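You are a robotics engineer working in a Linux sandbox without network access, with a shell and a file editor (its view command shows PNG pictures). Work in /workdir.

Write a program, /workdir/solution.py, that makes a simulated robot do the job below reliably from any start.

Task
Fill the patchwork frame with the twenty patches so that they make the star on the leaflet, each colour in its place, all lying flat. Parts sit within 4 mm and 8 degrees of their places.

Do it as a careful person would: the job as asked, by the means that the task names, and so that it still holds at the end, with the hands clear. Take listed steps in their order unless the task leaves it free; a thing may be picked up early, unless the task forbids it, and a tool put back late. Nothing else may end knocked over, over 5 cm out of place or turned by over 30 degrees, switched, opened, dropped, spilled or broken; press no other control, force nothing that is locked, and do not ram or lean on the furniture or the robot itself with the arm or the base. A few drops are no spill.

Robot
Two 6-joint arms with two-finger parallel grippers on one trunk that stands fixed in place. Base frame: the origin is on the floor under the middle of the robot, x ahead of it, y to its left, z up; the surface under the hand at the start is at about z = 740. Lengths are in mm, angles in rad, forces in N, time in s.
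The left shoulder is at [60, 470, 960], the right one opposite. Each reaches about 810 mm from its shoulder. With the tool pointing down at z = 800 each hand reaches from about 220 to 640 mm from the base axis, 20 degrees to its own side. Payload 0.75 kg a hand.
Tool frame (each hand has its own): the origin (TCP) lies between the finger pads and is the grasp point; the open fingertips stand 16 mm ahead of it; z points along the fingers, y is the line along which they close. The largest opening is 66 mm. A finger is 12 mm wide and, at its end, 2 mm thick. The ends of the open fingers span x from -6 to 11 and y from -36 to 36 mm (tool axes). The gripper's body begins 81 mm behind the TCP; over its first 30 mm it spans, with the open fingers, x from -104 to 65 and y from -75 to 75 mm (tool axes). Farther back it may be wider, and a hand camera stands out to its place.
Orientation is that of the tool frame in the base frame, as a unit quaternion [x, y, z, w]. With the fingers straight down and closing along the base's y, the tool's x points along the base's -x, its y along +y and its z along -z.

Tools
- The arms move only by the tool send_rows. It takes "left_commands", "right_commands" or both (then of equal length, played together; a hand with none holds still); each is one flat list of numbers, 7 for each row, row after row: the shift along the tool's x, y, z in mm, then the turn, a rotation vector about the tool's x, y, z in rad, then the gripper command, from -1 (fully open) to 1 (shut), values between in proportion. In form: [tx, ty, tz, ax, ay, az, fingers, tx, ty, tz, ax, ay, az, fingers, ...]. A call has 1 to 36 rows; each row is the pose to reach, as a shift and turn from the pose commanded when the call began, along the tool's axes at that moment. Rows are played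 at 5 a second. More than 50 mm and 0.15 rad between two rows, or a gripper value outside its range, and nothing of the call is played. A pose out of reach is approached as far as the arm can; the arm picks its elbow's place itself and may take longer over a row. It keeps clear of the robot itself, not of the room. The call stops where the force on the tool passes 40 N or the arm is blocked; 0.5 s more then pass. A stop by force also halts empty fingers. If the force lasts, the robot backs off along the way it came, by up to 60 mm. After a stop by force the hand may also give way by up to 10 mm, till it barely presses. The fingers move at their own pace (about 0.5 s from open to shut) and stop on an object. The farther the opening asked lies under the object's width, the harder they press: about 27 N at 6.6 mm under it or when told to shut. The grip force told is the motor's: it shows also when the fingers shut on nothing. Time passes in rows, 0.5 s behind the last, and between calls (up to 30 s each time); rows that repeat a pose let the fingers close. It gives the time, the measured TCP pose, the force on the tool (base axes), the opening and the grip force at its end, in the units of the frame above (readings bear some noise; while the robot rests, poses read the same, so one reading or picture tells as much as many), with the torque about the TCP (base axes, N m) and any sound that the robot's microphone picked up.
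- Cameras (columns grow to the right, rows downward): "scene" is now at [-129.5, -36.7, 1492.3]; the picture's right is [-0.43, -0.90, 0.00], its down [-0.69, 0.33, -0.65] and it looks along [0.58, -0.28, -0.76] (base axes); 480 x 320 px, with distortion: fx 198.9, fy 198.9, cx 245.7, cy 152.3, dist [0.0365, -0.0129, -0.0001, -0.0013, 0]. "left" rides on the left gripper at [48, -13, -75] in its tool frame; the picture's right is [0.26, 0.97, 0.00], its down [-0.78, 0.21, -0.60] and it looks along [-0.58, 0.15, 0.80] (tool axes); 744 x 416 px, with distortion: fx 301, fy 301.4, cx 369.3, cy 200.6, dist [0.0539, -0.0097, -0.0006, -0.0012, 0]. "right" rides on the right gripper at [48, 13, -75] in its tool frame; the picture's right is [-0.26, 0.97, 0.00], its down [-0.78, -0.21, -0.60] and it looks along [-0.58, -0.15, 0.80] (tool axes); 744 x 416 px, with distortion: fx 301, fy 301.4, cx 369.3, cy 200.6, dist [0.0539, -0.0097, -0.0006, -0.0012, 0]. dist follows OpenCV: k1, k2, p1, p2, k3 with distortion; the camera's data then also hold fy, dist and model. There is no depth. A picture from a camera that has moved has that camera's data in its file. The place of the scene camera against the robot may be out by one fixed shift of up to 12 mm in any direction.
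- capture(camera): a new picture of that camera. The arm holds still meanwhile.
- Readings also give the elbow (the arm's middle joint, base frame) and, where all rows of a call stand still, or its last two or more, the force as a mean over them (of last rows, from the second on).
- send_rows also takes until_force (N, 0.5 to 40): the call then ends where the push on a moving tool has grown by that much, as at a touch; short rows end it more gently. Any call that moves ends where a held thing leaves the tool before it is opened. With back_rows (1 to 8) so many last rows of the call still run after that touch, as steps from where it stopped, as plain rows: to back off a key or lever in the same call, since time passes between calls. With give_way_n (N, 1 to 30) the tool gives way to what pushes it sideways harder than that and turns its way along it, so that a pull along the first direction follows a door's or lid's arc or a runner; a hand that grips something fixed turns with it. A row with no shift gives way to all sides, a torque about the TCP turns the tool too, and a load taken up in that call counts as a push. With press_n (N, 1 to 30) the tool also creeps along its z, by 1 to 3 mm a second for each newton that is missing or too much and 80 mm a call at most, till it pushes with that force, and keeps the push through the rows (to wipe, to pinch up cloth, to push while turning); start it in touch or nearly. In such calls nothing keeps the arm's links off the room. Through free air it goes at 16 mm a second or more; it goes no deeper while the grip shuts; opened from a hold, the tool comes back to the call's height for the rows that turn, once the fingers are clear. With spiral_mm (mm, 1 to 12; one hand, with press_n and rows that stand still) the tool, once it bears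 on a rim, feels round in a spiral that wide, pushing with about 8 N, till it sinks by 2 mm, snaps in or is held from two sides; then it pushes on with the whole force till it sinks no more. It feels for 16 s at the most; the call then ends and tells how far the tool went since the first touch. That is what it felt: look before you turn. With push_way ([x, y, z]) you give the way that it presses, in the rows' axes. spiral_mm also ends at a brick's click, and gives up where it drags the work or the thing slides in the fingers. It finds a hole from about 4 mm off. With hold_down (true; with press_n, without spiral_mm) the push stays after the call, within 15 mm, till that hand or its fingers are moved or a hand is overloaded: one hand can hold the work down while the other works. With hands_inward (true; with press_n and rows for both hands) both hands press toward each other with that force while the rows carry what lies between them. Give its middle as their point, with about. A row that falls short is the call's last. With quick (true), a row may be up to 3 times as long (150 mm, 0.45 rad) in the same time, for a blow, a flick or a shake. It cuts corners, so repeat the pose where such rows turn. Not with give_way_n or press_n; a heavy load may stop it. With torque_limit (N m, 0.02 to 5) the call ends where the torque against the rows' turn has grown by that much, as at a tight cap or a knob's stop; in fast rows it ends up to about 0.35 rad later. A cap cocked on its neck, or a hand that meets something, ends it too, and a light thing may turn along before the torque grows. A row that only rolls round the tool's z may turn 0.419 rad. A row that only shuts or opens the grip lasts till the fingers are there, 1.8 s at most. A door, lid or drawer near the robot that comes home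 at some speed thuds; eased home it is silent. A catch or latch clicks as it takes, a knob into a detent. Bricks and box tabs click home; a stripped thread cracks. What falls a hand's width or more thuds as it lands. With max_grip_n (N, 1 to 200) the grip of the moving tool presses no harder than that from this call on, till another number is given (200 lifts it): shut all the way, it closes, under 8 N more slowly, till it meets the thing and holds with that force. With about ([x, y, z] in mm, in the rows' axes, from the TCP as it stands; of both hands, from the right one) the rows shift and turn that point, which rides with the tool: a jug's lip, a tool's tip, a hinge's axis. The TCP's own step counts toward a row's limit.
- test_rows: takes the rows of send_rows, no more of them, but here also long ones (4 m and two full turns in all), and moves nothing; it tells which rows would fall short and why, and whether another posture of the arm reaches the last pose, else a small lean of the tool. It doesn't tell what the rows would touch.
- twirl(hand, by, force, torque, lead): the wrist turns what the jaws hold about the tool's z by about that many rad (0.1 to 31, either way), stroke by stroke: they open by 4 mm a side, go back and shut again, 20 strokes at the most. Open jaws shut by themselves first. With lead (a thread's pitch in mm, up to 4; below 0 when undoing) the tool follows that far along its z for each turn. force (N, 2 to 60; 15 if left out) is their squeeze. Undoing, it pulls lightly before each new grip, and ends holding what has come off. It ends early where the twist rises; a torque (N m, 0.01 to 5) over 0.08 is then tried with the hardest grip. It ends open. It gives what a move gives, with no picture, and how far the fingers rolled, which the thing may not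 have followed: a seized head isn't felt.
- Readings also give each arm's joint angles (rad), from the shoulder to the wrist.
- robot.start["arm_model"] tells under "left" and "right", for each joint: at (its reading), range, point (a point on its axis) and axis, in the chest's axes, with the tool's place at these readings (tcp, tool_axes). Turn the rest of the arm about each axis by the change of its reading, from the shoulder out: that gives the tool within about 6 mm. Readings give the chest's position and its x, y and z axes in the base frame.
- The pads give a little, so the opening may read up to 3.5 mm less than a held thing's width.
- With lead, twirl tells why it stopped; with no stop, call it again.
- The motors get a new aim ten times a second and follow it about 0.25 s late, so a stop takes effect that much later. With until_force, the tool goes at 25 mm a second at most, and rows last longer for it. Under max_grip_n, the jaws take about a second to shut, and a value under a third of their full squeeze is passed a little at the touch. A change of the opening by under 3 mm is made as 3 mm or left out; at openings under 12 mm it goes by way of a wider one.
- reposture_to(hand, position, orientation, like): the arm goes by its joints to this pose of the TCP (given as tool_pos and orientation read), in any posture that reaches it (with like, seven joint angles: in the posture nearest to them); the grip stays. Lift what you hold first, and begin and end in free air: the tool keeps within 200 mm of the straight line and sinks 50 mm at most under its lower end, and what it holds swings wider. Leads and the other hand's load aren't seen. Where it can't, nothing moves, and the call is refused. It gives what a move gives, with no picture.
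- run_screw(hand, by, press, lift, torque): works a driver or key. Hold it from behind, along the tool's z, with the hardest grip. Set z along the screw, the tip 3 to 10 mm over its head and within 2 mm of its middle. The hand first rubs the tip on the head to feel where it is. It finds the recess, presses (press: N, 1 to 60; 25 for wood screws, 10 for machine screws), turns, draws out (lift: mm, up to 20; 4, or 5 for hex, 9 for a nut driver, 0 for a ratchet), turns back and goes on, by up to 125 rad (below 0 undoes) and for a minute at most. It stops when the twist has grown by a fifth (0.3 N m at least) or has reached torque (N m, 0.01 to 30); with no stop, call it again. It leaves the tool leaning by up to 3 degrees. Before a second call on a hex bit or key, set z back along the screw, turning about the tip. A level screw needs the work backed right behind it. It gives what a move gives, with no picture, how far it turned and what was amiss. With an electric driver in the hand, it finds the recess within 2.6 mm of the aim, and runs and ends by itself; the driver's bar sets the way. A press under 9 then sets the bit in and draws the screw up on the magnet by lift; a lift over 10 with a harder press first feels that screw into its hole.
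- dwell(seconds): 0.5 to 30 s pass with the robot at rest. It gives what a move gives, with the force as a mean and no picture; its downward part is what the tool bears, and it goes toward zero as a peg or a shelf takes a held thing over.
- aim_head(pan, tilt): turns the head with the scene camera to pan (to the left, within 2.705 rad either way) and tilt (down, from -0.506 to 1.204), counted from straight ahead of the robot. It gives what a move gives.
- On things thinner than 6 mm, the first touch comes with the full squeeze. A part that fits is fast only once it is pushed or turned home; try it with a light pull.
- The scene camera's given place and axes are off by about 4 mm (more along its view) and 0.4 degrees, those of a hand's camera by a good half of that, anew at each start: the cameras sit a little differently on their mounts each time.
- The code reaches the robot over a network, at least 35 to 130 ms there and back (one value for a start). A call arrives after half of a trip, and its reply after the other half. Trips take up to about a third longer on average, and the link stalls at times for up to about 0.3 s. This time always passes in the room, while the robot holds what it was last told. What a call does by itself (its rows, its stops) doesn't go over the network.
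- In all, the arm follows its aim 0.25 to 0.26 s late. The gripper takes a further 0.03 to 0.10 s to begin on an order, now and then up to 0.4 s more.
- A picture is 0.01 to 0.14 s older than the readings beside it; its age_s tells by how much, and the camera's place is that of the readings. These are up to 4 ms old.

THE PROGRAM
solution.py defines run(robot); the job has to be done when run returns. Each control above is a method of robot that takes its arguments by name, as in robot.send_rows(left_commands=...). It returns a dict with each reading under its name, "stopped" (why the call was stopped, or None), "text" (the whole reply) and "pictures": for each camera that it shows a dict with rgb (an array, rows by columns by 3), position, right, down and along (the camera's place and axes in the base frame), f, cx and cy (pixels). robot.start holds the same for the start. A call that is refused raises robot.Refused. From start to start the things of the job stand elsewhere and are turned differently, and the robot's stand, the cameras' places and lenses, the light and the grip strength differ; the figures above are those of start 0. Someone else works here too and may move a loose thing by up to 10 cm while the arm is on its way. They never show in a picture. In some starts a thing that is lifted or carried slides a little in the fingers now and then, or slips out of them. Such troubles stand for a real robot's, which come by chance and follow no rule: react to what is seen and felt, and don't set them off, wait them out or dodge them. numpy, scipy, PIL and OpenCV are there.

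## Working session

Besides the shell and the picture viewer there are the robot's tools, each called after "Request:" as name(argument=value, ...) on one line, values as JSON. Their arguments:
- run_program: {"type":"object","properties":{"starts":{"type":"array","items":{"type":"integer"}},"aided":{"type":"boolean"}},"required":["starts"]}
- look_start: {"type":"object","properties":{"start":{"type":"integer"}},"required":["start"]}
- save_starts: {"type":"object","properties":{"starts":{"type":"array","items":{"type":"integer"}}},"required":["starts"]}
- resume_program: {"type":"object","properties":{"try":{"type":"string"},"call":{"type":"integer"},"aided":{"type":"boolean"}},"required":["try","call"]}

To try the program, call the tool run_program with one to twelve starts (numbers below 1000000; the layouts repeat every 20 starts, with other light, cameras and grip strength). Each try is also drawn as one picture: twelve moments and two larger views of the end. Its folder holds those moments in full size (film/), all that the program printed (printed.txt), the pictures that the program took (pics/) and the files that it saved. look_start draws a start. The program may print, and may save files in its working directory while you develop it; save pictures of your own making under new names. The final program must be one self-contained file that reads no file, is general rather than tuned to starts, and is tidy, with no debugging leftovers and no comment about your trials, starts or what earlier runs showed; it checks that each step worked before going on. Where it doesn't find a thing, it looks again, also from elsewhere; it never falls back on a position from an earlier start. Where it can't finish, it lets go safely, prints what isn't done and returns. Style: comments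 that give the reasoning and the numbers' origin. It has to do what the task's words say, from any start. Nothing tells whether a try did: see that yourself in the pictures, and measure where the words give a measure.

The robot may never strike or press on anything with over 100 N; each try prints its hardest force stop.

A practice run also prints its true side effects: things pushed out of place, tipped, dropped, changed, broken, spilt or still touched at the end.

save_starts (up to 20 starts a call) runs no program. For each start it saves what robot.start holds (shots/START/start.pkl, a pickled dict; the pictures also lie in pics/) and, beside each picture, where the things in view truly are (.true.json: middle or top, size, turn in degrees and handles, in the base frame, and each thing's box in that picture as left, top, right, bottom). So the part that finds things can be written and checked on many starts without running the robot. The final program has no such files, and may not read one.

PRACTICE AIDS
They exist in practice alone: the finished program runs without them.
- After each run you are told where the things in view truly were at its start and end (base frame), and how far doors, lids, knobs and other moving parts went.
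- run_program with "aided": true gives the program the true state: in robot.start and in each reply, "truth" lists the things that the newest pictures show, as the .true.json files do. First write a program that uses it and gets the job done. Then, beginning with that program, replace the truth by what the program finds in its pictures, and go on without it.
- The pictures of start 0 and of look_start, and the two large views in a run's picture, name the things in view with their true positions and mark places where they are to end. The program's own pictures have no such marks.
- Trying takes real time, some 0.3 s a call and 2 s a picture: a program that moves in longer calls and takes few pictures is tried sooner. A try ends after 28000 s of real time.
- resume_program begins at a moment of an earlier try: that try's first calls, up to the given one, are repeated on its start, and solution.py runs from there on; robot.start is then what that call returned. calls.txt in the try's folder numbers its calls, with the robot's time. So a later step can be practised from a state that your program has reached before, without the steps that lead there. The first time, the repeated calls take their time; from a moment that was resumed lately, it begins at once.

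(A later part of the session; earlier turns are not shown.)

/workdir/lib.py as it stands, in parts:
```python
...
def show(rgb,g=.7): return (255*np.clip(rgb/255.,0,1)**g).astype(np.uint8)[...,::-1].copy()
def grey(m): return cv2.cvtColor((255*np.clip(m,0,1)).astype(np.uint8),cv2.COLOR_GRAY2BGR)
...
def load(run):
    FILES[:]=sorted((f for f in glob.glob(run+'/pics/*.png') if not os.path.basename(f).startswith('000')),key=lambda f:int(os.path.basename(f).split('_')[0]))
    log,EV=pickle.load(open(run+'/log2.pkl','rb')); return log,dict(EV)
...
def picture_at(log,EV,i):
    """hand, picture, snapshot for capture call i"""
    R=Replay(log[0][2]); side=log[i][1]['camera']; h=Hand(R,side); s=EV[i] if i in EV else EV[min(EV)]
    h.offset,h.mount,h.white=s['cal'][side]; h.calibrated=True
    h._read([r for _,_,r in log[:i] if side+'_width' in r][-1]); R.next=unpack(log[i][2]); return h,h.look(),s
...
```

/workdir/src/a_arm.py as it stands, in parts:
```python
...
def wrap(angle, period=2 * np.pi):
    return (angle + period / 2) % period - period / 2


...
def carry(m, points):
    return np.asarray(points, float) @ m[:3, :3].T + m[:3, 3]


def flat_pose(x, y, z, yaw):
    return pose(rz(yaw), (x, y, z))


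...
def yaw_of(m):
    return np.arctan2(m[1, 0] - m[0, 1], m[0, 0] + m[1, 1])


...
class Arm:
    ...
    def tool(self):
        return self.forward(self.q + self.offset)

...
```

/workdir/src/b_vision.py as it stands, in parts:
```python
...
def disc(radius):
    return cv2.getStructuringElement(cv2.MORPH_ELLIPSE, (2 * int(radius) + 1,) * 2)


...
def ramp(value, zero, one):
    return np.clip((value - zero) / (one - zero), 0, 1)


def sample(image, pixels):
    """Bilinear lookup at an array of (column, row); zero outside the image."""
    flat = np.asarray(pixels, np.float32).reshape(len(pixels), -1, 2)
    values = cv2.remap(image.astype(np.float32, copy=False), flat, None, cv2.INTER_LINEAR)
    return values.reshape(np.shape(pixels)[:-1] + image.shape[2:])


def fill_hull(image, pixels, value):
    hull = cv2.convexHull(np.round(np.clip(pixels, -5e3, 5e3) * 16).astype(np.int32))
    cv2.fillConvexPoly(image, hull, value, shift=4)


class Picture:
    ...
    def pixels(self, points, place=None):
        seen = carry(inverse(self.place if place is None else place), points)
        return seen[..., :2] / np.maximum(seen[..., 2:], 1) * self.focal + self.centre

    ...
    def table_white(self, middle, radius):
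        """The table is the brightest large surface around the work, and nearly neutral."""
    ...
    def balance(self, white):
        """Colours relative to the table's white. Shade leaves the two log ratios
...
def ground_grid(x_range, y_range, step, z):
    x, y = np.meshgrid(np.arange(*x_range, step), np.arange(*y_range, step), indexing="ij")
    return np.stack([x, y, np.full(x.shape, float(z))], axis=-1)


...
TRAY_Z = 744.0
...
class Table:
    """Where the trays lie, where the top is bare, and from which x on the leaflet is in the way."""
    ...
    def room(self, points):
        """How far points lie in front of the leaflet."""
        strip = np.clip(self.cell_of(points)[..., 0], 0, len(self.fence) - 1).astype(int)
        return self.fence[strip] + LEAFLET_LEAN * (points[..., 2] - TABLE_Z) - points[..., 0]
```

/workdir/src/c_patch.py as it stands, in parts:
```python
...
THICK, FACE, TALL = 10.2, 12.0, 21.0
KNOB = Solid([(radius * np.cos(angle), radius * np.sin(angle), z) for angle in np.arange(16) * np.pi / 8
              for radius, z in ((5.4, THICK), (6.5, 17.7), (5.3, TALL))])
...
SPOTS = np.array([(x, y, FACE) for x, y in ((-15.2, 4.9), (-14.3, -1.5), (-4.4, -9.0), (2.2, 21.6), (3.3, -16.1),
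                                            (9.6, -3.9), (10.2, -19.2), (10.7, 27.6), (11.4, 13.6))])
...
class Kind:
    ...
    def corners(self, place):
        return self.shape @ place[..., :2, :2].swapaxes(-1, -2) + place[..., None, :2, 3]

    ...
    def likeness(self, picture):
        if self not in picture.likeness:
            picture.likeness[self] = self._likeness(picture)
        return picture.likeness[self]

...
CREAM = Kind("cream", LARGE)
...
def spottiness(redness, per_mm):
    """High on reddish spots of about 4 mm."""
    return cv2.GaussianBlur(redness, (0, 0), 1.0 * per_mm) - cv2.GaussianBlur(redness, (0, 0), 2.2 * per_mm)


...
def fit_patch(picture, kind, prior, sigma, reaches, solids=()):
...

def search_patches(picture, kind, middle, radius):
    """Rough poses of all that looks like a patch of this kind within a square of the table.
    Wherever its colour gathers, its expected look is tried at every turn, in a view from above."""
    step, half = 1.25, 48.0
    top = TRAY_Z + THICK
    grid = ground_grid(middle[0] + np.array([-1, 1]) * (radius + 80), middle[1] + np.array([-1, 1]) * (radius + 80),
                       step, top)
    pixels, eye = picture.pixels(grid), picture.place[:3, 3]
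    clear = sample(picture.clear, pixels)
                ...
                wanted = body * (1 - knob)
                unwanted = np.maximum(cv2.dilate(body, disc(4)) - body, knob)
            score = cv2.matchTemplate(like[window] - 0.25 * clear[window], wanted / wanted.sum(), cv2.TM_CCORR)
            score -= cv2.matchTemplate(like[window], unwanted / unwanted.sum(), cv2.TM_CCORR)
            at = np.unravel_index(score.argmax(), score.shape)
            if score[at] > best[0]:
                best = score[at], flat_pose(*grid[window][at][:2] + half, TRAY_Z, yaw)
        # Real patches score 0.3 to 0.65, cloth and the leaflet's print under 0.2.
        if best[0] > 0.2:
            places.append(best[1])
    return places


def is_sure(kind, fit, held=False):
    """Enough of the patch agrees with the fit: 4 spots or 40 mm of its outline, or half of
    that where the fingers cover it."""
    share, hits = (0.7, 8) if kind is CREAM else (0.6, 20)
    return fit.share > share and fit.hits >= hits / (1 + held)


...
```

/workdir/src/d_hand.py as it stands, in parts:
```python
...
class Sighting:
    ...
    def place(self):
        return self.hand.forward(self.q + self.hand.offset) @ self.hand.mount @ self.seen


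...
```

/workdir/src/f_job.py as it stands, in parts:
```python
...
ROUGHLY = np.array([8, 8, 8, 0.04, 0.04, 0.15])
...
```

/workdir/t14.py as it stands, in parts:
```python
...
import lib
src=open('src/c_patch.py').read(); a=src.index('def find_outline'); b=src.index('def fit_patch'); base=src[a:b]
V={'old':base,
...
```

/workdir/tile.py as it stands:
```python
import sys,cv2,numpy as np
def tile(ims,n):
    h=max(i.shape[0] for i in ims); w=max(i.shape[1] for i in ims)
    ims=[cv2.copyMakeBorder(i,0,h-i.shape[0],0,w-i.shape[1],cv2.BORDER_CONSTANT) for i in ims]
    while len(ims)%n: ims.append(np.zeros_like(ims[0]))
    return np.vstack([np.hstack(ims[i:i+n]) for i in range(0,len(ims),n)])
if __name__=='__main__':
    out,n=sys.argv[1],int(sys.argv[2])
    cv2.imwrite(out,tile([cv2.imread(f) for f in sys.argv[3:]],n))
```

```bash
cd /workdir && cat src/a_arm.py; cat sm.sh
```

```text
import itertools

import cv2
import numpy as np
from scipy.ndimage import gaussian_filter1d
from scipy.optimize import least_squares
from scipy.spatial import ConvexHull
from scipy.spatial.transform import Rotation


# ----------------------------------------------------------------------------
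# Geometry
# ----------------------------------------------------------------------------

def turn_about(axis, angle):
    """Rotation matrices about x, y or z (axis 0, 1, 2) for any array of angles."""
    angle = np.asarray(angle, float)
    i, j = (axis + 1) % 3, (axis + 2) % 3
    m = np.zeros(angle.shape + (3, 3))
    m[..., axis, axis] = 1
    m[..., i, i] = m[..., j, j] = np.cos(angle)
    m[..., j, i] = np.sin(angle)
    m[..., i, j] = -np.sin(angle)
    return m


def rz(angle):
    return turn_about(2, angle)


def ry(angle):
    return turn_about(1, angle)


def exp_rot(vector):
    return Rotation.from_rotvec(vector).as_matrix()


def log_rot(matrix):
    return Rotation.from_matrix(matrix).as_rotvec()


def apply(matrix, vector):
    return np.einsum("...ij,...j->...i", matrix, np.asarray(vector, float))


def wrap(angle, period=2 * np.pi):
    return (angle + period / 2) % period - period / 2


def pose(rotation=np.eye(3), position=(0, 0, 0)):
    m = np.eye(4)
    m[:3, :3] = rotation
    m[:3, 3] = position
    return m


def inverse(m):
    return pose(m[:3, :3].T, -m[:3, :3].T @ m[:3, 3])


def carry(m, points):
    return np.asarray(points, float) @ m[:3, :3].T + m[:3, 3]


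def flat_pose(x, y, z, yaw):
    return pose(rz(yaw), (x, y, z))


def levelled(m, z):
    return flat_pose(m[0, 3], m[1, 3], z, yaw_of(m))


def raised(m, by):
    return pose(position=(0, 0, by)) @ m


def yaw_of(m):
    return np.arctan2(m[1, 0] - m[0, 1], m[0, 0] + m[1, 1])


def tool_axes(yaw, lean):
    """Tool pointing down, closing line level. The camera looks towards `yaw`;
    a positive lean swings the fingers towards the camera's side, which puts the
    camera on top."""
    return rz(yaw) @ ry(np.pi + np.asarray(lean, float))


def yaw_and_lean(axes):
    yaw = np.arctan2(-axes[0, 1], axes[1, 1])
    along = rz(-yaw) @ axes[:, 2]
    return yaw, np.arctan2(-along[0], -along[2])


# ----------------------------------------------------------------------------
# One arm: kinematics and motion
# ----------------------------------------------------------------------------

JOINTS = [0, 1, 3, 4, 5, 6]      # the third of the seven listed joints is fixed
FULL_OPENING = 66.0
# Half width of each joint's friction band (rad), from slow steps to and fro.
FRICTION = np.array([4.5, 11.5, 8.0, 2.5, 3.0, 4.5]) * 1e-3
# Scatter of where a joint comes to rest (rad); 3 mrad in the wrist is 0.6 mm at the tip.
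SCATTER = np.array([1.3, 2.0, 1.8, 2.7, 3.5, 3.0]) * 1e-3
# Under the arm's weight the shoulder and the elbow rest this far below their aim (rad).
SAG = np.array([0, 16.0, 9.0, 0, 0, 0]) * 1e-3
# Hand cameras in the tool frame, as the robot reports them (position, rotation vector).
MOUNT = {"right": ([47.6, 12.7, -74.8], [-0.447, -0.583, 1.760]),
         "left": ([47.7, -12.4, -74.6], [-0.5445, -0.419, 1.265])}


class Stopped(Exception):
    """A move ended early, on a force or an obstacle."""


class Arm:
    """Joint angles here are in a common sign convention for both arms. `q` is
    what the motors read; the links truly stand at q + offset."""

    def __init__(self, robot, side):
        self.robot, self.side = robot, side
        self._take_model(robot.start)
        self.given_mount = pose(exp_rot(MOUNT[side][1]), MOUNT[side][0])
        self.offset = np.zeros(6)
        self.mount = self.given_mount.copy()
        self._read(robot.start)
        self.opening = FULL_OPENING
        self.band = np.stack([np.zeros(6), FRICTION], axis=1)
        self._resync()

    def _take_model(self, start):
        """Unwind the given model to its zero pose, where the arm stands straight
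        up with axes z, y, y, z, y, z, and read the link lengths off it."""
        model = start["arm_model"][self.side]
        points, axes = np.array(model["point"])[JOINTS], np.array(model["axis"])[JOINTS]
        m, straight, self.sign = np.eye(4), [], np.ones(6)
        for i, angle in enumerate(np.array(model["at"])[JOINTS]):
            straight.append(carry(m, points[i]))
            self.sign[i] = np.sign((m[:3, :3] @ axes[i])[[2, 1, 1, 2, 1, 2][i]])
            r = exp_rot(-angle * axes[i] / np.linalg.norm(axes[i]))
            m = m @ pose(r, points[i] - r @ points[i])
        self.shoulder = straight[1] + start["chest position"]
        self.upper = (straight[2] - straight[1]) * [1, 0, 1]
        self.fore = straight[4][2] - straight[2][2]
        self.hand = carry(m, model["tcp"])[2] - straight[4][2]
        self.limits = np.sort(np.array(model["range"])[JOINTS] * self.sign[:, None], axis=1)

    def forward(self, q):
        q = np.asarray(q, float)
        upper = rz(q[..., 0]) @ ry(q[..., 1])
        fore = upper @ ry(q[..., 2])
        axes = fore @ rz(q[..., 3]) @ ry(q[..., 4]) @ rz(q[..., 5])
        m = np.zeros(q.shape[:-1] + (4, 4))
        m[..., :3, :3] = axes
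        m[..., :3, 3] = (self.shoulder + upper @ self.upper + fore[..., 2] * self.fore
                         + axes[..., 2] * self.hand)
        m[..., 3, 3] = 1
        return m

    def solve(self, position, axes):
        """Elbow-up joint angles for any array of tool poses, and whether each is
        usable: 3 to 5 degrees inside the limits, to leave room for friction and
        small corrections, and with the elbow bent by 20 degrees or more."""
        wrist = position - axes[..., 2] * self.hand - self.shoulder
        out, up = np.hypot(wrist[..., 0], wrist[..., 1]), wrist[..., 2]
        a, b, d = np.linalg.norm(self.upper), self.fore, np.hypot(out, up)
        crank = np.arctan2(self.upper[0], self.upper[2])
        bend = np.arccos(np.clip((d * d - a * a - b * b) / (2 * a * b), -1, 1))
        q1 = np.arctan2(wrist[..., 1], wrist[..., 0])
        q2 = np.arctan2(out, up) - np.arctan2(b * np.sin(bend), a + b * np.cos(bend)) - crank
        q3 = bend + crank
        m = np.swapaxes(rz(q1) @ ry(q2 + q3), -1, -2) @ axes
        q = np.stack([q1, q2, q3, np.arctan2(m[..., 1, 2], m[..., 0, 2]),
                      np.arccos(np.clip(m[..., 2, 2], -1, 1)),
                      np.arctan2(m[..., 2, 1], -m[..., 2, 0])], axis=-1) - self.offset
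        return q, bend

    def within_reach(self, position, axes, slack=1.0):
        q, bend = self.solve(position, axes)
        margin = slack * np.array([0.05, 0.05, 0.05, 0.05, 0.05, 0.1])
        inside = (q > self.limits[:, 0] + margin) & (q < self.limits[:, 1] - margin)
        return (inside.all(axis=-1) & (bend > 0.25 + 0.13 * slack)
                & (q[..., 4] > 0.4) & (np.abs(q[..., 3]) < 1.4))

    def jacobian(self, q, point=(0, 0, 0)):
        """Shift of a point of the tool and turn of the tool, per joint."""
        h = 1e-5
        m = self.forward(np.vstack([q, q + h * np.eye(6)]))
        p = m[:, :3, :3] @ np.asarray(point, float) + m[:, :3, 3]
        return np.hstack([p[1:] - p[0], log_rot(m[1:, :3, :3] @ m[0, :3, :3].T)]).T / h

    def match(self, q, tool, turn_sigma):
        """The angles are told to 1 mrad only (0.5 mm at the hand), poses more
        finely: adjust q to a pose that was told."""
        now = self.forward(q)
        weight = 1 / np.array([0.05] * 3 + [turn_sigma] * 3)
        miss = np.r_[tool[:3, 3] - now[:3, 3], log_rot(tool[:3, :3] @ now[:3, :3].T)] * weight
        j = self.jacobian(q) * weight[:, None]
        return q + np.linalg.solve(j.T @ j + np.eye(6) / 2e-3 ** 2, j.T @ miss)

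    def _read(self, reply):
        told = pose(Rotation.from_quat(reply[self.side + "_orientation"]).as_matrix(),
                    reply[self.side + "_tool_pos"])
        q = np.array(reply[self.side + "_joint angles"])[JOINTS] * self.sign
        self.q = self.match(q, told, 1e-3)
        self.width = reply[self.side + "_width"]

    def _resync(self):
        """The robot's commanded pose is not told; after a stop it is about where
        the arm stands."""
        self.commanded = self.q - SAG
        self.band[:, 0] = SAG
        self.band_cov = np.array([np.diag([w * w, (0.2 * w) ** 2]) for w in FRICTION])

    @property
    def tool(self):
        return self.forward(self.q + self.offset)

    def _play(self, aims, opening=None, **options):
        """Command a list of joint angles, one a row; steps too long for a row are split."""
        self.opening = self.opening if opening is None else opening
        path = [self.commanded]
        for aim in aims:
            step = inverse(self.forward(path[-1])) @ self.forward(aim)
            parts = max(np.linalg.norm(step[:3, 3]) / 46, np.linalg.norm(log_rot(step[:3, :3])) / 0.14)
            path += list(np.linspace(path[-1], aim, int(parts) + 2)[1:])
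        poses, first = self.forward(path), 1
        while first < len(path):
            # Rows are relative to the call's start: keep each call under half a turn.
            origin, rows = inverse(self.forward(self.commanded)), []
            for i in range(first, min(first + 36, len(path))):
                step = origin @ poses[i]
                turn = log_rot(step[:3, :3])
                if rows and np.linalg.norm(turn) > 2.8:
                    break
                rows += [*step[:3, 3], *turn, 1 - 2 * self.opening / FULL_OPENING]
            first += len(rows) // 7
            reply = self.robot.send_rows(**{self.side + "_commands": [float(v) for v in rows]}, **options)
            self._read(reply)
            self.commanded = path[first - 1]
            if reply["stopped"] or any("out of reach" in key for key in reply):
                self._resync()
                raise Stopped(reply["stopped"] or "out of reach")

    def _learn_friction(self, before, aim, way):
        """A joint that has moved rests at aim + bias - way * half width. A small
        Kalman filter per joint follows both as the posture changes."""
        moved = self.q - before
        travel = min(np.abs(moved[:3]).sum() + 0.2 * np.abs(moved[3:]).sum(), 0.6)
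        for j in range(6):
            cov = self.band_cov[j] + np.diag([(0.3e-3 + 5e-3 * travel) ** 2, (1.5e-3 * travel) ** 2])
            if way[j]:
                h = np.array([1.0, -way[j]])
                miss = self.q[j] - aim[j] - h @ self.band[j]
                # A joint that stayed put only tells that its band is wider than the push.
                if moved[j] * way[j] > 0.7e-3 or miss * way[j] < 0:
                    gain = cov @ h / (h @ cov @ h + SCATTER[j] ** 2)
                    self.band[j] += gain * np.clip(miss, -0.02, 0.02)
                    cov = cov - np.outer(gain, h @ cov)
            self.band_cov[j] = cov
        self.band[:, 1] = np.clip(self.band[:, 1], 0.4 * FRICTION, 2 * FRICTION)

    def drive(self, path, opening=None):
        """Follow motor angles. Each joint is led by its friction; at the end the
        command returns to the middle of the band, so that nothing creeps on."""
        before = self.q.copy()
        path = np.vstack([before, path])
        steps = np.diff(path, axis=0)
        way, aims = np.zeros(6), []
        for target, step in zip(path[1:], steps):
            way = np.where(np.abs(step) > 1e-4, np.sign(step), way)
            aims.append(target - self.band[:, 0] + way * self.band[:, 1])
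        rest = path[-1] - self.band[:, 0]
        self._play(aims + [aims[-1]] * 2 + [rest], opening)
        # Only joints that did not just turn back have surely reached the band's edge.
        steady = np.abs(path[-1] - path[max(0, len(path) - 5)]) >= 0.8 * np.abs(steps[-4:]).sum(axis=0)
        self._learn_friction(before, aims[-1], way * steady)

    def _cylinder(self, tool):
        """Radius and bearing from the shoulder, height, spin of the hand against
        that bearing, and lean. Paths straight in these never wind the last joint
        past its end."""
        out = tool[:3, 3] - self.shoulder
        bearing = np.arctan2(out[1], out[0])
        yaw, lean = yaw_and_lean(tool[:3, :3])
        roll = self.solve(tool[:3, 3], tool[:3, :3])[0][5] + self.offset[5]
        return np.array([np.hypot(out[0], out[1]), bearing, tool[2, 3],
                         -roll + wrap(yaw - bearing + roll), lean])

    def _from_cylinder(self, c):
        position = np.stack([self.shoulder[0] + c[:, 0] * np.cos(c[:, 1]),
                             self.shoulder[1] + c[:, 0] * np.sin(c[:, 1]), c[:, 2]], axis=1)
        return position, tool_axes(c[:, 1] + c[:, 3], c[:, 4])

    def too_far(self, position, axes):
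        """Where a path has to be drawn in towards the shoulder."""
        q, bend = self.solve(position, axes)
        return (bend < 0.27) | (q[:, 1] > self.limits[1, 1] - 0.02)

    def route(self, stops, start=None, stride=36.0):
        """Motor angles along a path through tool poses, at most `stride` mm and
        0.11 rad a row, slower at the end."""
        start = self.tool if start is None else start
        path = []
        for a, b in zip([start] + stops[:-1], stops):
            ca, cb = self._cylinder(a), self._cylinder(b)
            c = ca + np.linspace(0, 1, 200)[:, None] * (cb - ca)
            for _ in range(60):
                position, axes = self._from_cylinder(c)
                too_far = self.too_far(position, axes)
                if not too_far.any():
                    break
                c[too_far, 0] -= 3
            # The little that yaw and lean do not describe is blended in along the way.
            rest = [log_rot(m[:3, :3] @ r.T) for m, r in ((a, axes[0]), (b, axes[-1]))]
            axes = exp_rot(rest[0] + np.linspace(0, 1, 200)[:, None] * (rest[1] - rest[0])) @ axes
            turns = np.linalg.norm(log_rot(axes[1:] @ np.swapaxes(axes[:-1], 1, 2)), axis=1)
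            length = np.r_[0, np.cumsum(np.maximum(
                np.linalg.norm(np.diff(position, axis=0), axis=1) / stride, turns / 0.11))]
            marks = np.linspace(0, length[-1], int(length[-1]) + 2)[1:]
            if b is stops[-1] and length[-1] > 0.3:
                marks = np.insert(marks, -1, marks[-1] - 0.25 * marks[0])
            picks = np.minimum(np.searchsorted(length, marks - 1e-9), 199)
            path += list(self.solve(position[picks], axes[picks])[0])
        return np.clip(path, self.limits[:, 0] + 0.025, self.limits[:, 1] - 0.025)

    def travel(self, *stops, opening=None, stride=36.0):
        self.drive(self.route(list(stops), stride=stride), opening)

    def nudge(self, target, point, hold_height=False, stride=4.0):
        """Bring a point of the tool to its place at `target` with few joints. The
        shoulder's pitch gives the height and the wrist the rest: the wrist's
        friction band is 1 mm at the fingertips against 3 mm for the big joints,
        and 1 mm sideways costs only a quarter degree of lean."""
        now = self.tool
        miss = np.r_[carry(target, point) - carry(now, point), log_rot(target[:3, :3] @ now[:3, :3].T)]
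        j = self.jacobian(self.q + self.offset, point)
        rows, joints = ([0, 1, 5], [3, 4, 5]) if hold_height else ([0, 1, 2, 5], [1, 3, 4, 5])
        step = np.zeros(6)
        step[joints] = np.linalg.solve(j[np.ix_(rows, joints)], miss[rows])
        if np.linalg.norm((miss - j @ step)[3:5]) > 0.017:
            step = np.linalg.solve(j, miss)
        step[np.abs(step) < [4e-4, 4e-4, 4e-4, 5e-4, 5e-4, 3e-3]] = 0
        count = int(max(np.linalg.norm(miss[:3]) / stride, np.abs(step).max() / 0.06)) + 1
        path = self.q + np.linspace(0, 1, count + 1)[1:, None] * step
        self.drive(np.clip(path, self.limits[:, 0] + 0.015, self.limits[:, 1] - 0.015))

    def settle(self, target, point, across, height, tries=6):
        """Nudge until the readings put the point within the tolerances."""
        for _ in range(tries):
            now = self.tool
            miss = carry(target, point) - carry(now, point)
            twist = abs(log_rot(target[:3, :3] @ now[:3, :3].T)[2])
            if np.hypot(*miss[:2]) < across and abs(miss[2]) < height and twist < 0.02 * across:
                return
            self.nudge(target, point, hold_height=abs(miss[2]) < height)

    def fingers(self, opening, rows=3, **options):
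        self._play([self.commanded] * rows, opening, **options)
#!/bin/sh
# summary of runs
for d in "$@"; do echo "## $d moves $(grep -c MOVE $d/dev.txt) nudges $(grep -c nudge $d/dev.txt) $(tail -1 $d/dev.txt)"; grep -E '!!|hunt|inspect|STOP|survey|PULL|FRAME|frame at|Error' $d/dev.txt | cut -c1-${W:-150} | head -${N:-12}; done
```

```bash
cd /workdir && ls runs && du -sh runs && cat > t17.py <<'E'
from lib import *
# colours of cream faces and of the table, per run and camera
for run in sys.argv[1:]:
    log,EV=load(run); k0=min(EV); s=EV[k0]
    cr=[pl for n,pl in s['patches'] if n=='cream']
    out={}
    for i,l in enumerate(log[:k0]):
        if l[0]!='capture' or l[1]['camera']=='scene': continue
        h,p,_=picture_at(log,EV,i)
        w=p.table_white(h.tool[:2,3],300)
        out.setdefault(h.side,{'w':[],'c':[],'W':h.white})['w'].append(w)
        for pl in cr:
            pts=carry(pl,[(10,5,12),(-8,6,12),(6,-12,12),(9,20,12),(10,-26,12),(-10,-6,12),(2,12,12)])
            u=p.pixels(pts)
            if np.linalg.norm(p.place[:3,3]-pl[:3,3])<300 and (sample(p.clear,u[None])>.99).all():
                out[h.side]['c'].append([np.median(sample(im,u[None])) for im in (p.light,p.redness,p.blueness)])
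    for side,o in out.items():
        w=np.array(o['w']); c=np.array(o['c']).reshape(-1,3)
        print(run[5:],side,'W',o['W'].round(),'median',np.median(w,0).round(),'sd logratio',np.log(w[:,[0,2]]/w[:,[1]]).std(0).round(3),'lvl',w[:,1].min().round(),w[:,1].max().round(),'cream',len(c),np.median(c,0) if len(c) else '',c.std(0) if len(c) else '')
E
export OMP_NUM_THREADS=1 OPENBLAS_NUM_THREADS=1; nproc; for r in runs/013_* runs/014_*; do python3 t17.py $r & done; wait
```

```text
002_start1
003_start1
004_start2
004_start5
005_start2
006_start2
007_start2
008_start2
009_start2
010_start0
010_start14
011_start10
011_start15
011_start17
011_start3
011_start4
011_start6
012_start2
013_start0
013_start2
014_start1
014_start2
014_start3
014_start4
014_start5
014_start6
2.4G	runs
1
014_start6 right W [136. 136. 134.] median [135. 136. 134.] sd logratio [0.01 0.01] lvl 114.0 153.0 cream 5 [ 0.74  0.06 -0.11] [0.12 0.02 0.02]
014_start6 left W [155. 151. 146.] median [160. 155. 150.] sd logratio [0.01 0.02] lvl 97.0 168.0 cream 6 [ 0.97  0.04 -0.1 ] [0.09 0.01 0.01]
014_start5 right W [169. 167. 156.] median [168. 166. 156.] sd logratio [0. 0.] lvl 135.0 199.0 cream 3 [ 1.01  0.03 -0.09] [0.03 0.   0.  ]
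014_start5 left W [178. 170. 155.] median [179. 170. 155.] sd logratio [0.   0.01] lvl 145.0 193.0 cream 6 [ 0.88  0.04 -0.11] [0.13 0.01 0.02]
014_start2 right W [184. 169. 148.] median [154. 141. 123.] sd logratio [0.01 0.02] lvl 121.0 169.0 cream 5 [ 0.68  0.04 -0.13] [0.1  0.01 0.02]
014_start2 left W [180. 163. 137.] median [178. 164. 143.] sd logratio [0.01 0.02] lvl 141.0 176.0 cream 5 [ 1.04  0.01 -0.06] [0.03 0.   0.01]
014_start1 right W [176. 169. 152.] median [170. 169. 159.] sd logratio [0.01 0.02] lvl 141.0 195.0 cream 0  
014_start1 left W [162. 153. 140.] median [186. 179. 168.] sd logratio [0.01 0.02] lvl 146.0 210.0 cream 7 [ 1.12  0.01 -0.07] [0.11 0.01 0.01]
014_start3 right W [174. 163. 145.] median [184. 174. 156.] sd logratio [0.01 0.02] lvl 129.0 190.0 cream 9 [ 0.86  0.04 -0.11] [0.13 0.01 0.01]
014_start3 left W [206. 180. 156.] median [208. 179. 151.] sd logratio [0.01 0.01] lvl 157.0 184.0 cream 2 [ 0.81  0.05 -0.13] [0.05 0.01 0.01]
014_start4 right W [161. 156. 153.] median [161. 157. 154.] sd logratio [0. 0.] lvl 148.0 182.0 cream 6 [ 0.81  0.05 -0.11] [0.09 0.02 0.02]
014_start4 left W [166. 161. 160.] median [175. 168. 164.] sd logratio [0.01 0.01] lvl 155.0 187.0 cream 4 [ 0.98  0.05 -0.11] [0.06 0.   0.  ]
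013_start0 right W [213. 194. 172.] median [189. 174. 153.] sd logratio [0.01 0.01] lvl 161.0 197.0 cream 5 [ 0.7   0.05 -0.14] [0.06 0.01 0.01]
013_start0 left W [195. 182. 161.] median [185. 171. 151.] sd logratio [0.01 0.01] lvl 158.0 187.0 cream 3 [ 0.96  0.03 -0.1 ] [0.07 0.01 0.  ]
013_start2 right W [183. 169. 147.] median [154. 141. 123.] sd logratio [0.01 0.02] lvl 121.0 169.0 cream 3 [ 0.6   0.06 -0.15] [0.11 0.01 0.02]
013_start2 left W [181. 163. 137.] median [178. 164. 143.] sd logratio [0.01 0.02] lvl 141.0 180.0 cream 5 [ 1.05  0.01 -0.06] [0.03 0.   0.01]
```

```bash
cd /workdir && grep -E 'survey|HUNT|hunt|!!' runs/014_start5/dev.txt runs/014_start1/dev.txt | cut -c1-200; python3 - <<'E'
import pickle
for r in ('014_start5','014_start1'):
    log,EV=pickle.load(open('runs/%s/log2.pkl'%r,'rb'))
    for t in log[0][2]['truth']:
        if t['name'].startswith('large'): print(r,t['name'],t['centre'],t['yaw'])
    print([(n,p[:2,3].round().tolist()) for n,p in EV[0][1]['patches'] if n=='cream'])
E
```

```text
runs/014_start5/dev.txt:  81   206 survey [428.3 -54.9 748.    0.2] [4, 3, 4, 4, 2, 2] [-32.6  -6.4   2.6  62.5 -15.6   8.1] [  8.7   0.9  -7.1 -43.1 -52.9  -1.7]
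runs/014_start5/dev.txt: 247   527 HUNT cream [427.9 -54.8] (200, 650)
runs/014_start5/dev.txt: 353   751 hunt False
runs/014_start5/dev.txt: 353   751 !! next_move Impossible('a cream patch is nowhere to be seen')
runs/014_start1/dev.txt:  80   206 survey [335.5 -76.9 748.    1.6] [4, 2, 4, 4, 2, 2] [  9.7   9.2  -9.9 -56.5  36.3  -0.7] [-12.3  -0.8   1.    3.1 -20.2 -52.7]
runs/014_start1/dev.txt: 204   430 HUNT cream [335.3 -75.8] (200, 650)
runs/014_start1/dev.txt: 313   670 hunt False
runs/014_start1/dev.txt: 313   670 !! next_move Impossible('a cream patch is nowhere to be seen')
014_start5 large triangle patch [558.0, -353.0, 755.0] -91.0
014_start5 large triangle patch [577.0, -248.0, 755.0] 132.0
014_start5 large triangle patch [529.0, 157.0, 755.0] -96.0
[('cream', [543.0, 154.0]), ('cream', [549.0, 269.0]), ('cream', [582.0, -253.0])]
014_start1 large triangle patch [508.0, -403.0, 755.0] -91.0
014_start1 large triangle patch [508.0, -287.0, 755.0] -96.0
014_start1 large triangle patch [508.0, 107.0, 755.0] -94.0
[('cream', [511.0, 103.0]), ('cream', [512.0, 219.0])]
```

```bash
cd /workdir && cat > t18.py <<'E'
from lib import *
import inspect
src=open('src/c_patch.py').read()
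a=src.index('def search_patches'); b=src.index('def is_sure')
exec(src[a:b].replace("        if best[0] > 0.2:","        print('   seed',grid[i,j,:2],'gath %.3f score %.2f'%(gathered[i,j],best[0]),best[1][:2,3],np.degrees(yaw_of(best[1])).round())\n        if best[0] > 0.2:"))
run=sys.argv[1]; log,EV=load(run); P=np.array([float(sys.argv[2]),float(sys.argv[3]),755])
ims=[]
for i in map(int,sys.argv[4:]):
    h,p,s=picture_at(log,EV,i); print(i,np.linalg.norm(p.place[:3,3]-P).round(),p.place[2,3].round())
    for q in search_patches(p,CREAM,P[:2],40):
        f=fit_patch(p,CREAM,q,ROUGHLY,(8,5,3)); print('  fit',f.share,f.hits,f.place[:3,3])
    grid=ground_grid((P[0]-60,P[0]+60),(P[1]-60,P[1]+60),.5,754.2); px=p.pixels(grid)
    sp=spottiness(sample(p.redness,px),2); 
    ims.append(np.hstack([show(sample(p.rgb,px),1),grey(sample(CREAM.likeness(p),px)),grey(ramp(sp,.01,.06))]))
cv2.imwrite('v/a.png',np.vstack(ims))
E
export OMP_NUM_THREADS=1 OPENBLAS_NUM_THREADS=1; python3 t18.py runs/014_start5 555 -353 55 61 290
```

```text
55 222.0 949.0
   seed [ 570. -363.] gath 0.045 score 0.18 [ 565.5  -356.25] -5.0
61 219.0 947.0
   seed [ 561.25 -364.25] gath 0.052 score 0.21 [ 566.75 -356.25] 0.0
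  fit 1.0 40 [ 565.63 -356.35  746.01]
290 248.0 982.0
   seed [ 562.5 -365.5] gath 0.051 score 0.13 [ 565.5  -356.25] 0.0
```

View /workdir/v/a.png

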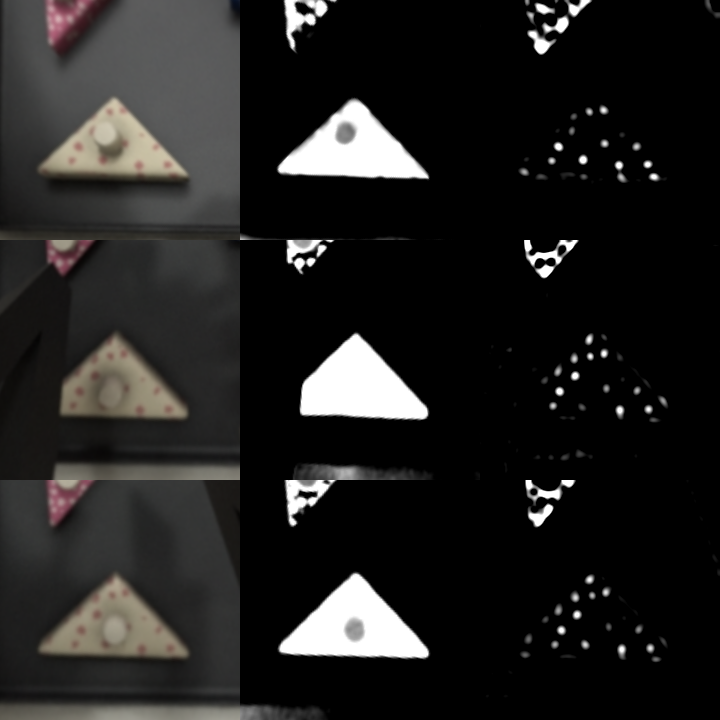

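```bash
cd /workdir && cat > t19.py <<'E'
from lib import *
# collect survey views with known patches -> sv.pkl (run, call)
import collections
def survey_views(run):
    log,EV=load(run); k0=min(EV); s=EV[k0]
    extra={'014_start5':[('cream',flat_pose(565.6,-356.3,744,0))]}
    known=list(s['patches'])+extra.get(run[5:],[])
    W={}
    views=[]
    for i,l in enumerate(log[:k0]):
        if l[0]!='capture' or l[1]['camera']=='scene': continue
        h,p,_=picture_at(log,EV,i); W.setdefault(h.side,[]).append(p.table_white(h.tool[:2,3],300)); p.balance(np.median(W[h.side],0)); views.append((i,p))
    return known,views,s
def search2(picture,middle,radius,lo,hi):
    kind=CREAM
    step, half = 1.25, 48.0
    top = TRAY_Z + THICK
    grid = ground_grid(middle[0] + np.array([-1, 1]) * (radius + 80), middle[1] + np.array([-1, 1]) * (radius + 80), step, top)
    pixels, eye = picture.pixels(grid), picture.place[:3, 3]
    clear = sample(picture.clear, pixels)
    pale=ramp(picture.light, 0.3, 0.45) * ramp(np.abs(picture.redness - 0.15), 0.35, 0.25)* ramp(picture.blueness - picture.redness, 0.04, 0) * ramp(picture.blueness, -0.35, -0.25)
    like = sample(pale, pixels) * clear
    spotty = spottiness(sample(picture.redness, pixels), 1 / step)
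    like = ramp(spotty, lo, hi) * cv2.erode(like, disc(1))
    gathered = cv2.GaussianBlur(like, (0, 0), 11 / step)
    seeds = ((gathered == cv2.dilate(gathered, disc(8))) & (gathered > 0.015)
             & (np.abs(grid[..., :2] - middle).max(axis=-1) < radius)
             & (np.linalg.norm(grid - eye, axis=-1) < min(330, (eye[2] - top) / 0.55)))
    size, span, places = int(2 * half / step), int((half + 24) / step), []
    for i, j in np.argwhere(seeds):
        window = np.s_[i - span:i + span, j - span:j + span]
        def drawn(corners):
            shadow = eye + (corners - eye) * (top - eye[2]) / (corners[:, 2:] - eye[2])
            image = np.zeros((size, size), np.float32)
            fill_hull(image, (shadow - grid[i, j] + half)[:, 1::-1] / step, 1)
            return image
        best = (-np.inf, None)
        for yaw in np.arange(0, kind.period, np.radians(5)):
            place = flat_pose(*grid[i, j, :2], TRAY_Z, yaw)
            body, knob = drawn(carry(place, kind.body.corners)), drawn(carry(place, KNOB.corners))
            wanted = sum(drawn(spot + KNOB.corners * [0.25, 0.25, 0]) for spot in carry(place, SPOTS)) * (1 - knob)
            unwanted = body * (1 - wanted) * (1 - knob)
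            score = cv2.matchTemplate(like[window], wanted / wanted.sum()-unwanted / unwanted.sum(), cv2.TM_CCORR)
            at = np.unravel_index(score.argmax(), score.shape)
            if score[at] > best[0]:
                best = score[at], flat_pose(*grid[window][at][:2] + half, TRAY_Z, yaw)
        places.append((*best,gathered[i,j]))
    return places
if __name__=='__main__':
  for run in sys.argv[1:]:
    known,views,s=survey_views(run); T=Table.__new__(Table); T.__dict__=s['table']
    cr=[pl for n,pl in known if n=='cream']; good=[];bad=[];miss=[];t0=time.time();n=0
    for i,p in views:
        found=search2(p,p.place[:2,3],240,.008,.04); n+=len(found); hit=set()
        for sc,pl,g in found:
            if T.room(pl[:3,3])<-40: continue
            m=[k for k,c in enumerate(cr) if np.linalg.norm((c-pl)[:2,3])<8 and abs(wrap(yaw_of(c)-yaw_of(pl)))<.3]
            if sc<.2 and not m: continue
            f=fit_patch(p,CREAM,pl,ROUGHLY,(8,5,3)); ok=is_sure(CREAM,f)
            if m: good.append('%.2f%s'%(sc,'' if ok else '(%.1f/%d)'%(f.share,f.hits))); hit|=set(m)
            else: bad.append('%.2f%s'%(sc,'!!%d%s %.2f/%d'%(i,pl[:2,3].round(),f.share,f.hits) if ok else ''))
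        for k,c in enumerate(cr):
            u=p.pixels(carry(c,CREAM.body.corners)); d=np.linalg.norm((c-p.place)[:3,3])
            if k not in hit and d<min(300,(p.place[2,3]-754)/.6) and (sample(p.clear,u[None])>.99).all(): miss.append((i,k,round(d)))
    print(run[5:],'seeds',n,'t %.0f'%(time.time()-t0),'\n good',*sorted(good),'\n bad',*sorted(bad),'\n miss',miss)
E
export OMP_NUM_THREADS=1 OPENBLAS_NUM_THREADS=1; python3 t19.py runs/013_start0 runs/014_*
```

```text
013_start0 seeds 114 t 10 
 good 0.22(1.0/6) 0.35 0.37 0.40 0.42 0.49 0.50 0.54 0.57 0.59 0.63 0.63 0.64 0.66 0.69 
 bad 0.21 0.21 0.21 0.22 0.22 0.22 0.22!!65[614. 167.] 1.00/21 0.24 0.24 0.27!!69[612. 167.] 1.00/37 0.28 0.28!!69[614. 167.] 1.00/37 0.29 0.38!!30[613. 166.] 1.00/51 0.48!!67[614. 166.] 0.99/34 0.59!!59[612. 166.] 0.96/55 0.61!!71[613. 167.] 1.00/28 
 miss []
014_start1 seeds 135 t 11 
 good 0.29 0.30 0.50 0.57 0.57 0.59 0.67 0.69 0.70 0.70 
 bad 0.20 0.20 0.21 0.21 0.22 0.27 0.27 0.29!!50[ 508. -292.] 1.00/29 0.45!!54[ 507. -293.] 0.93/36 0.53!!54[ 507. -408.] 1.00/38 0.54!!56[ 507. -407.] 1.00/32 0.62!!48[ 506. -292.] 1.00/72 0.67!!56[ 508. -291.] 1.00/38 
 miss []
014_start2 seeds 128 t 12 
 good 0.25 0.29 0.35 0.35 0.39 0.39 0.40 0.41 0.42 0.50 0.51 0.52 0.53 0.54 0.55 0.55 0.64 0.65 0.65 0.65 0.66 0.68 0.69 0.69 0.69 0.70 0.71 
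 bad 0.21 0.22 0.24 0.26 0.27 0.29 0.30 0.31 0.31 
 miss []
014_start3 seeds 119 t 11 
 good 0.12(1.0/4) 0.29 0.29 0.31 0.33 0.40 0.41 0.50 0.54 0.60 0.63 0.63 0.63 0.64 0.67 0.69 0.71 0.72 0.72 0.73 
 bad 0.20 0.20 0.21 0.21 0.21 0.21 0.24 0.25 0.25 0.27 0.27 0.28!!72[532. 250.] 1.00/24 0.30 0.31 0.32 0.47!!62[532. 250.] 1.00/72 0.64!!39[532. 250.] 1.00/60 0.64!!68[532. 250.] 1.00/62 0.65!!39[532. 250.] 1.00/60 
 miss []
014_start4 seeds 106 t 10 
 good 0.30 0.34 0.35 0.37 0.46 0.46 0.50 0.51 0.55 0.58 0.59 0.61 0.62 0.62 0.62 0.62 0.65 0.69 0.70 0.72 0.74 0.74 
 bad 0.22 0.25 0.26 0.27 0.33 
 miss []
014_start5 seeds 106 t 10 
 good 0.24 0.24 0.28 0.30 0.38 0.40 0.41 0.50 0.51 0.53 0.55 0.58 0.58 0.61 0.61 0.65 0.67 0.67 0.67 0.70 0.71 0.71 0.73 0.76 
 bad 0.20 0.20 0.20 0.21 0.21 0.21 0.21 0.22 0.26 
 miss []
014_start6 seeds 123 t 11 
 good 0.19(0.5/8) 0.27 0.34 0.36 0.38 0.43 0.45 0.47 0.49 0.49 0.50 0.51 0.54 0.55 0.57 0.63 0.65 0.65 0.68 0.69 0.70 0.70 0.70 0.71 0.71 0.71 0.73 0.73 0.77 
 bad 0.20 0.20 0.20 0.21 0.21 0.22 0.23 0.26 0.29 
 miss []
```

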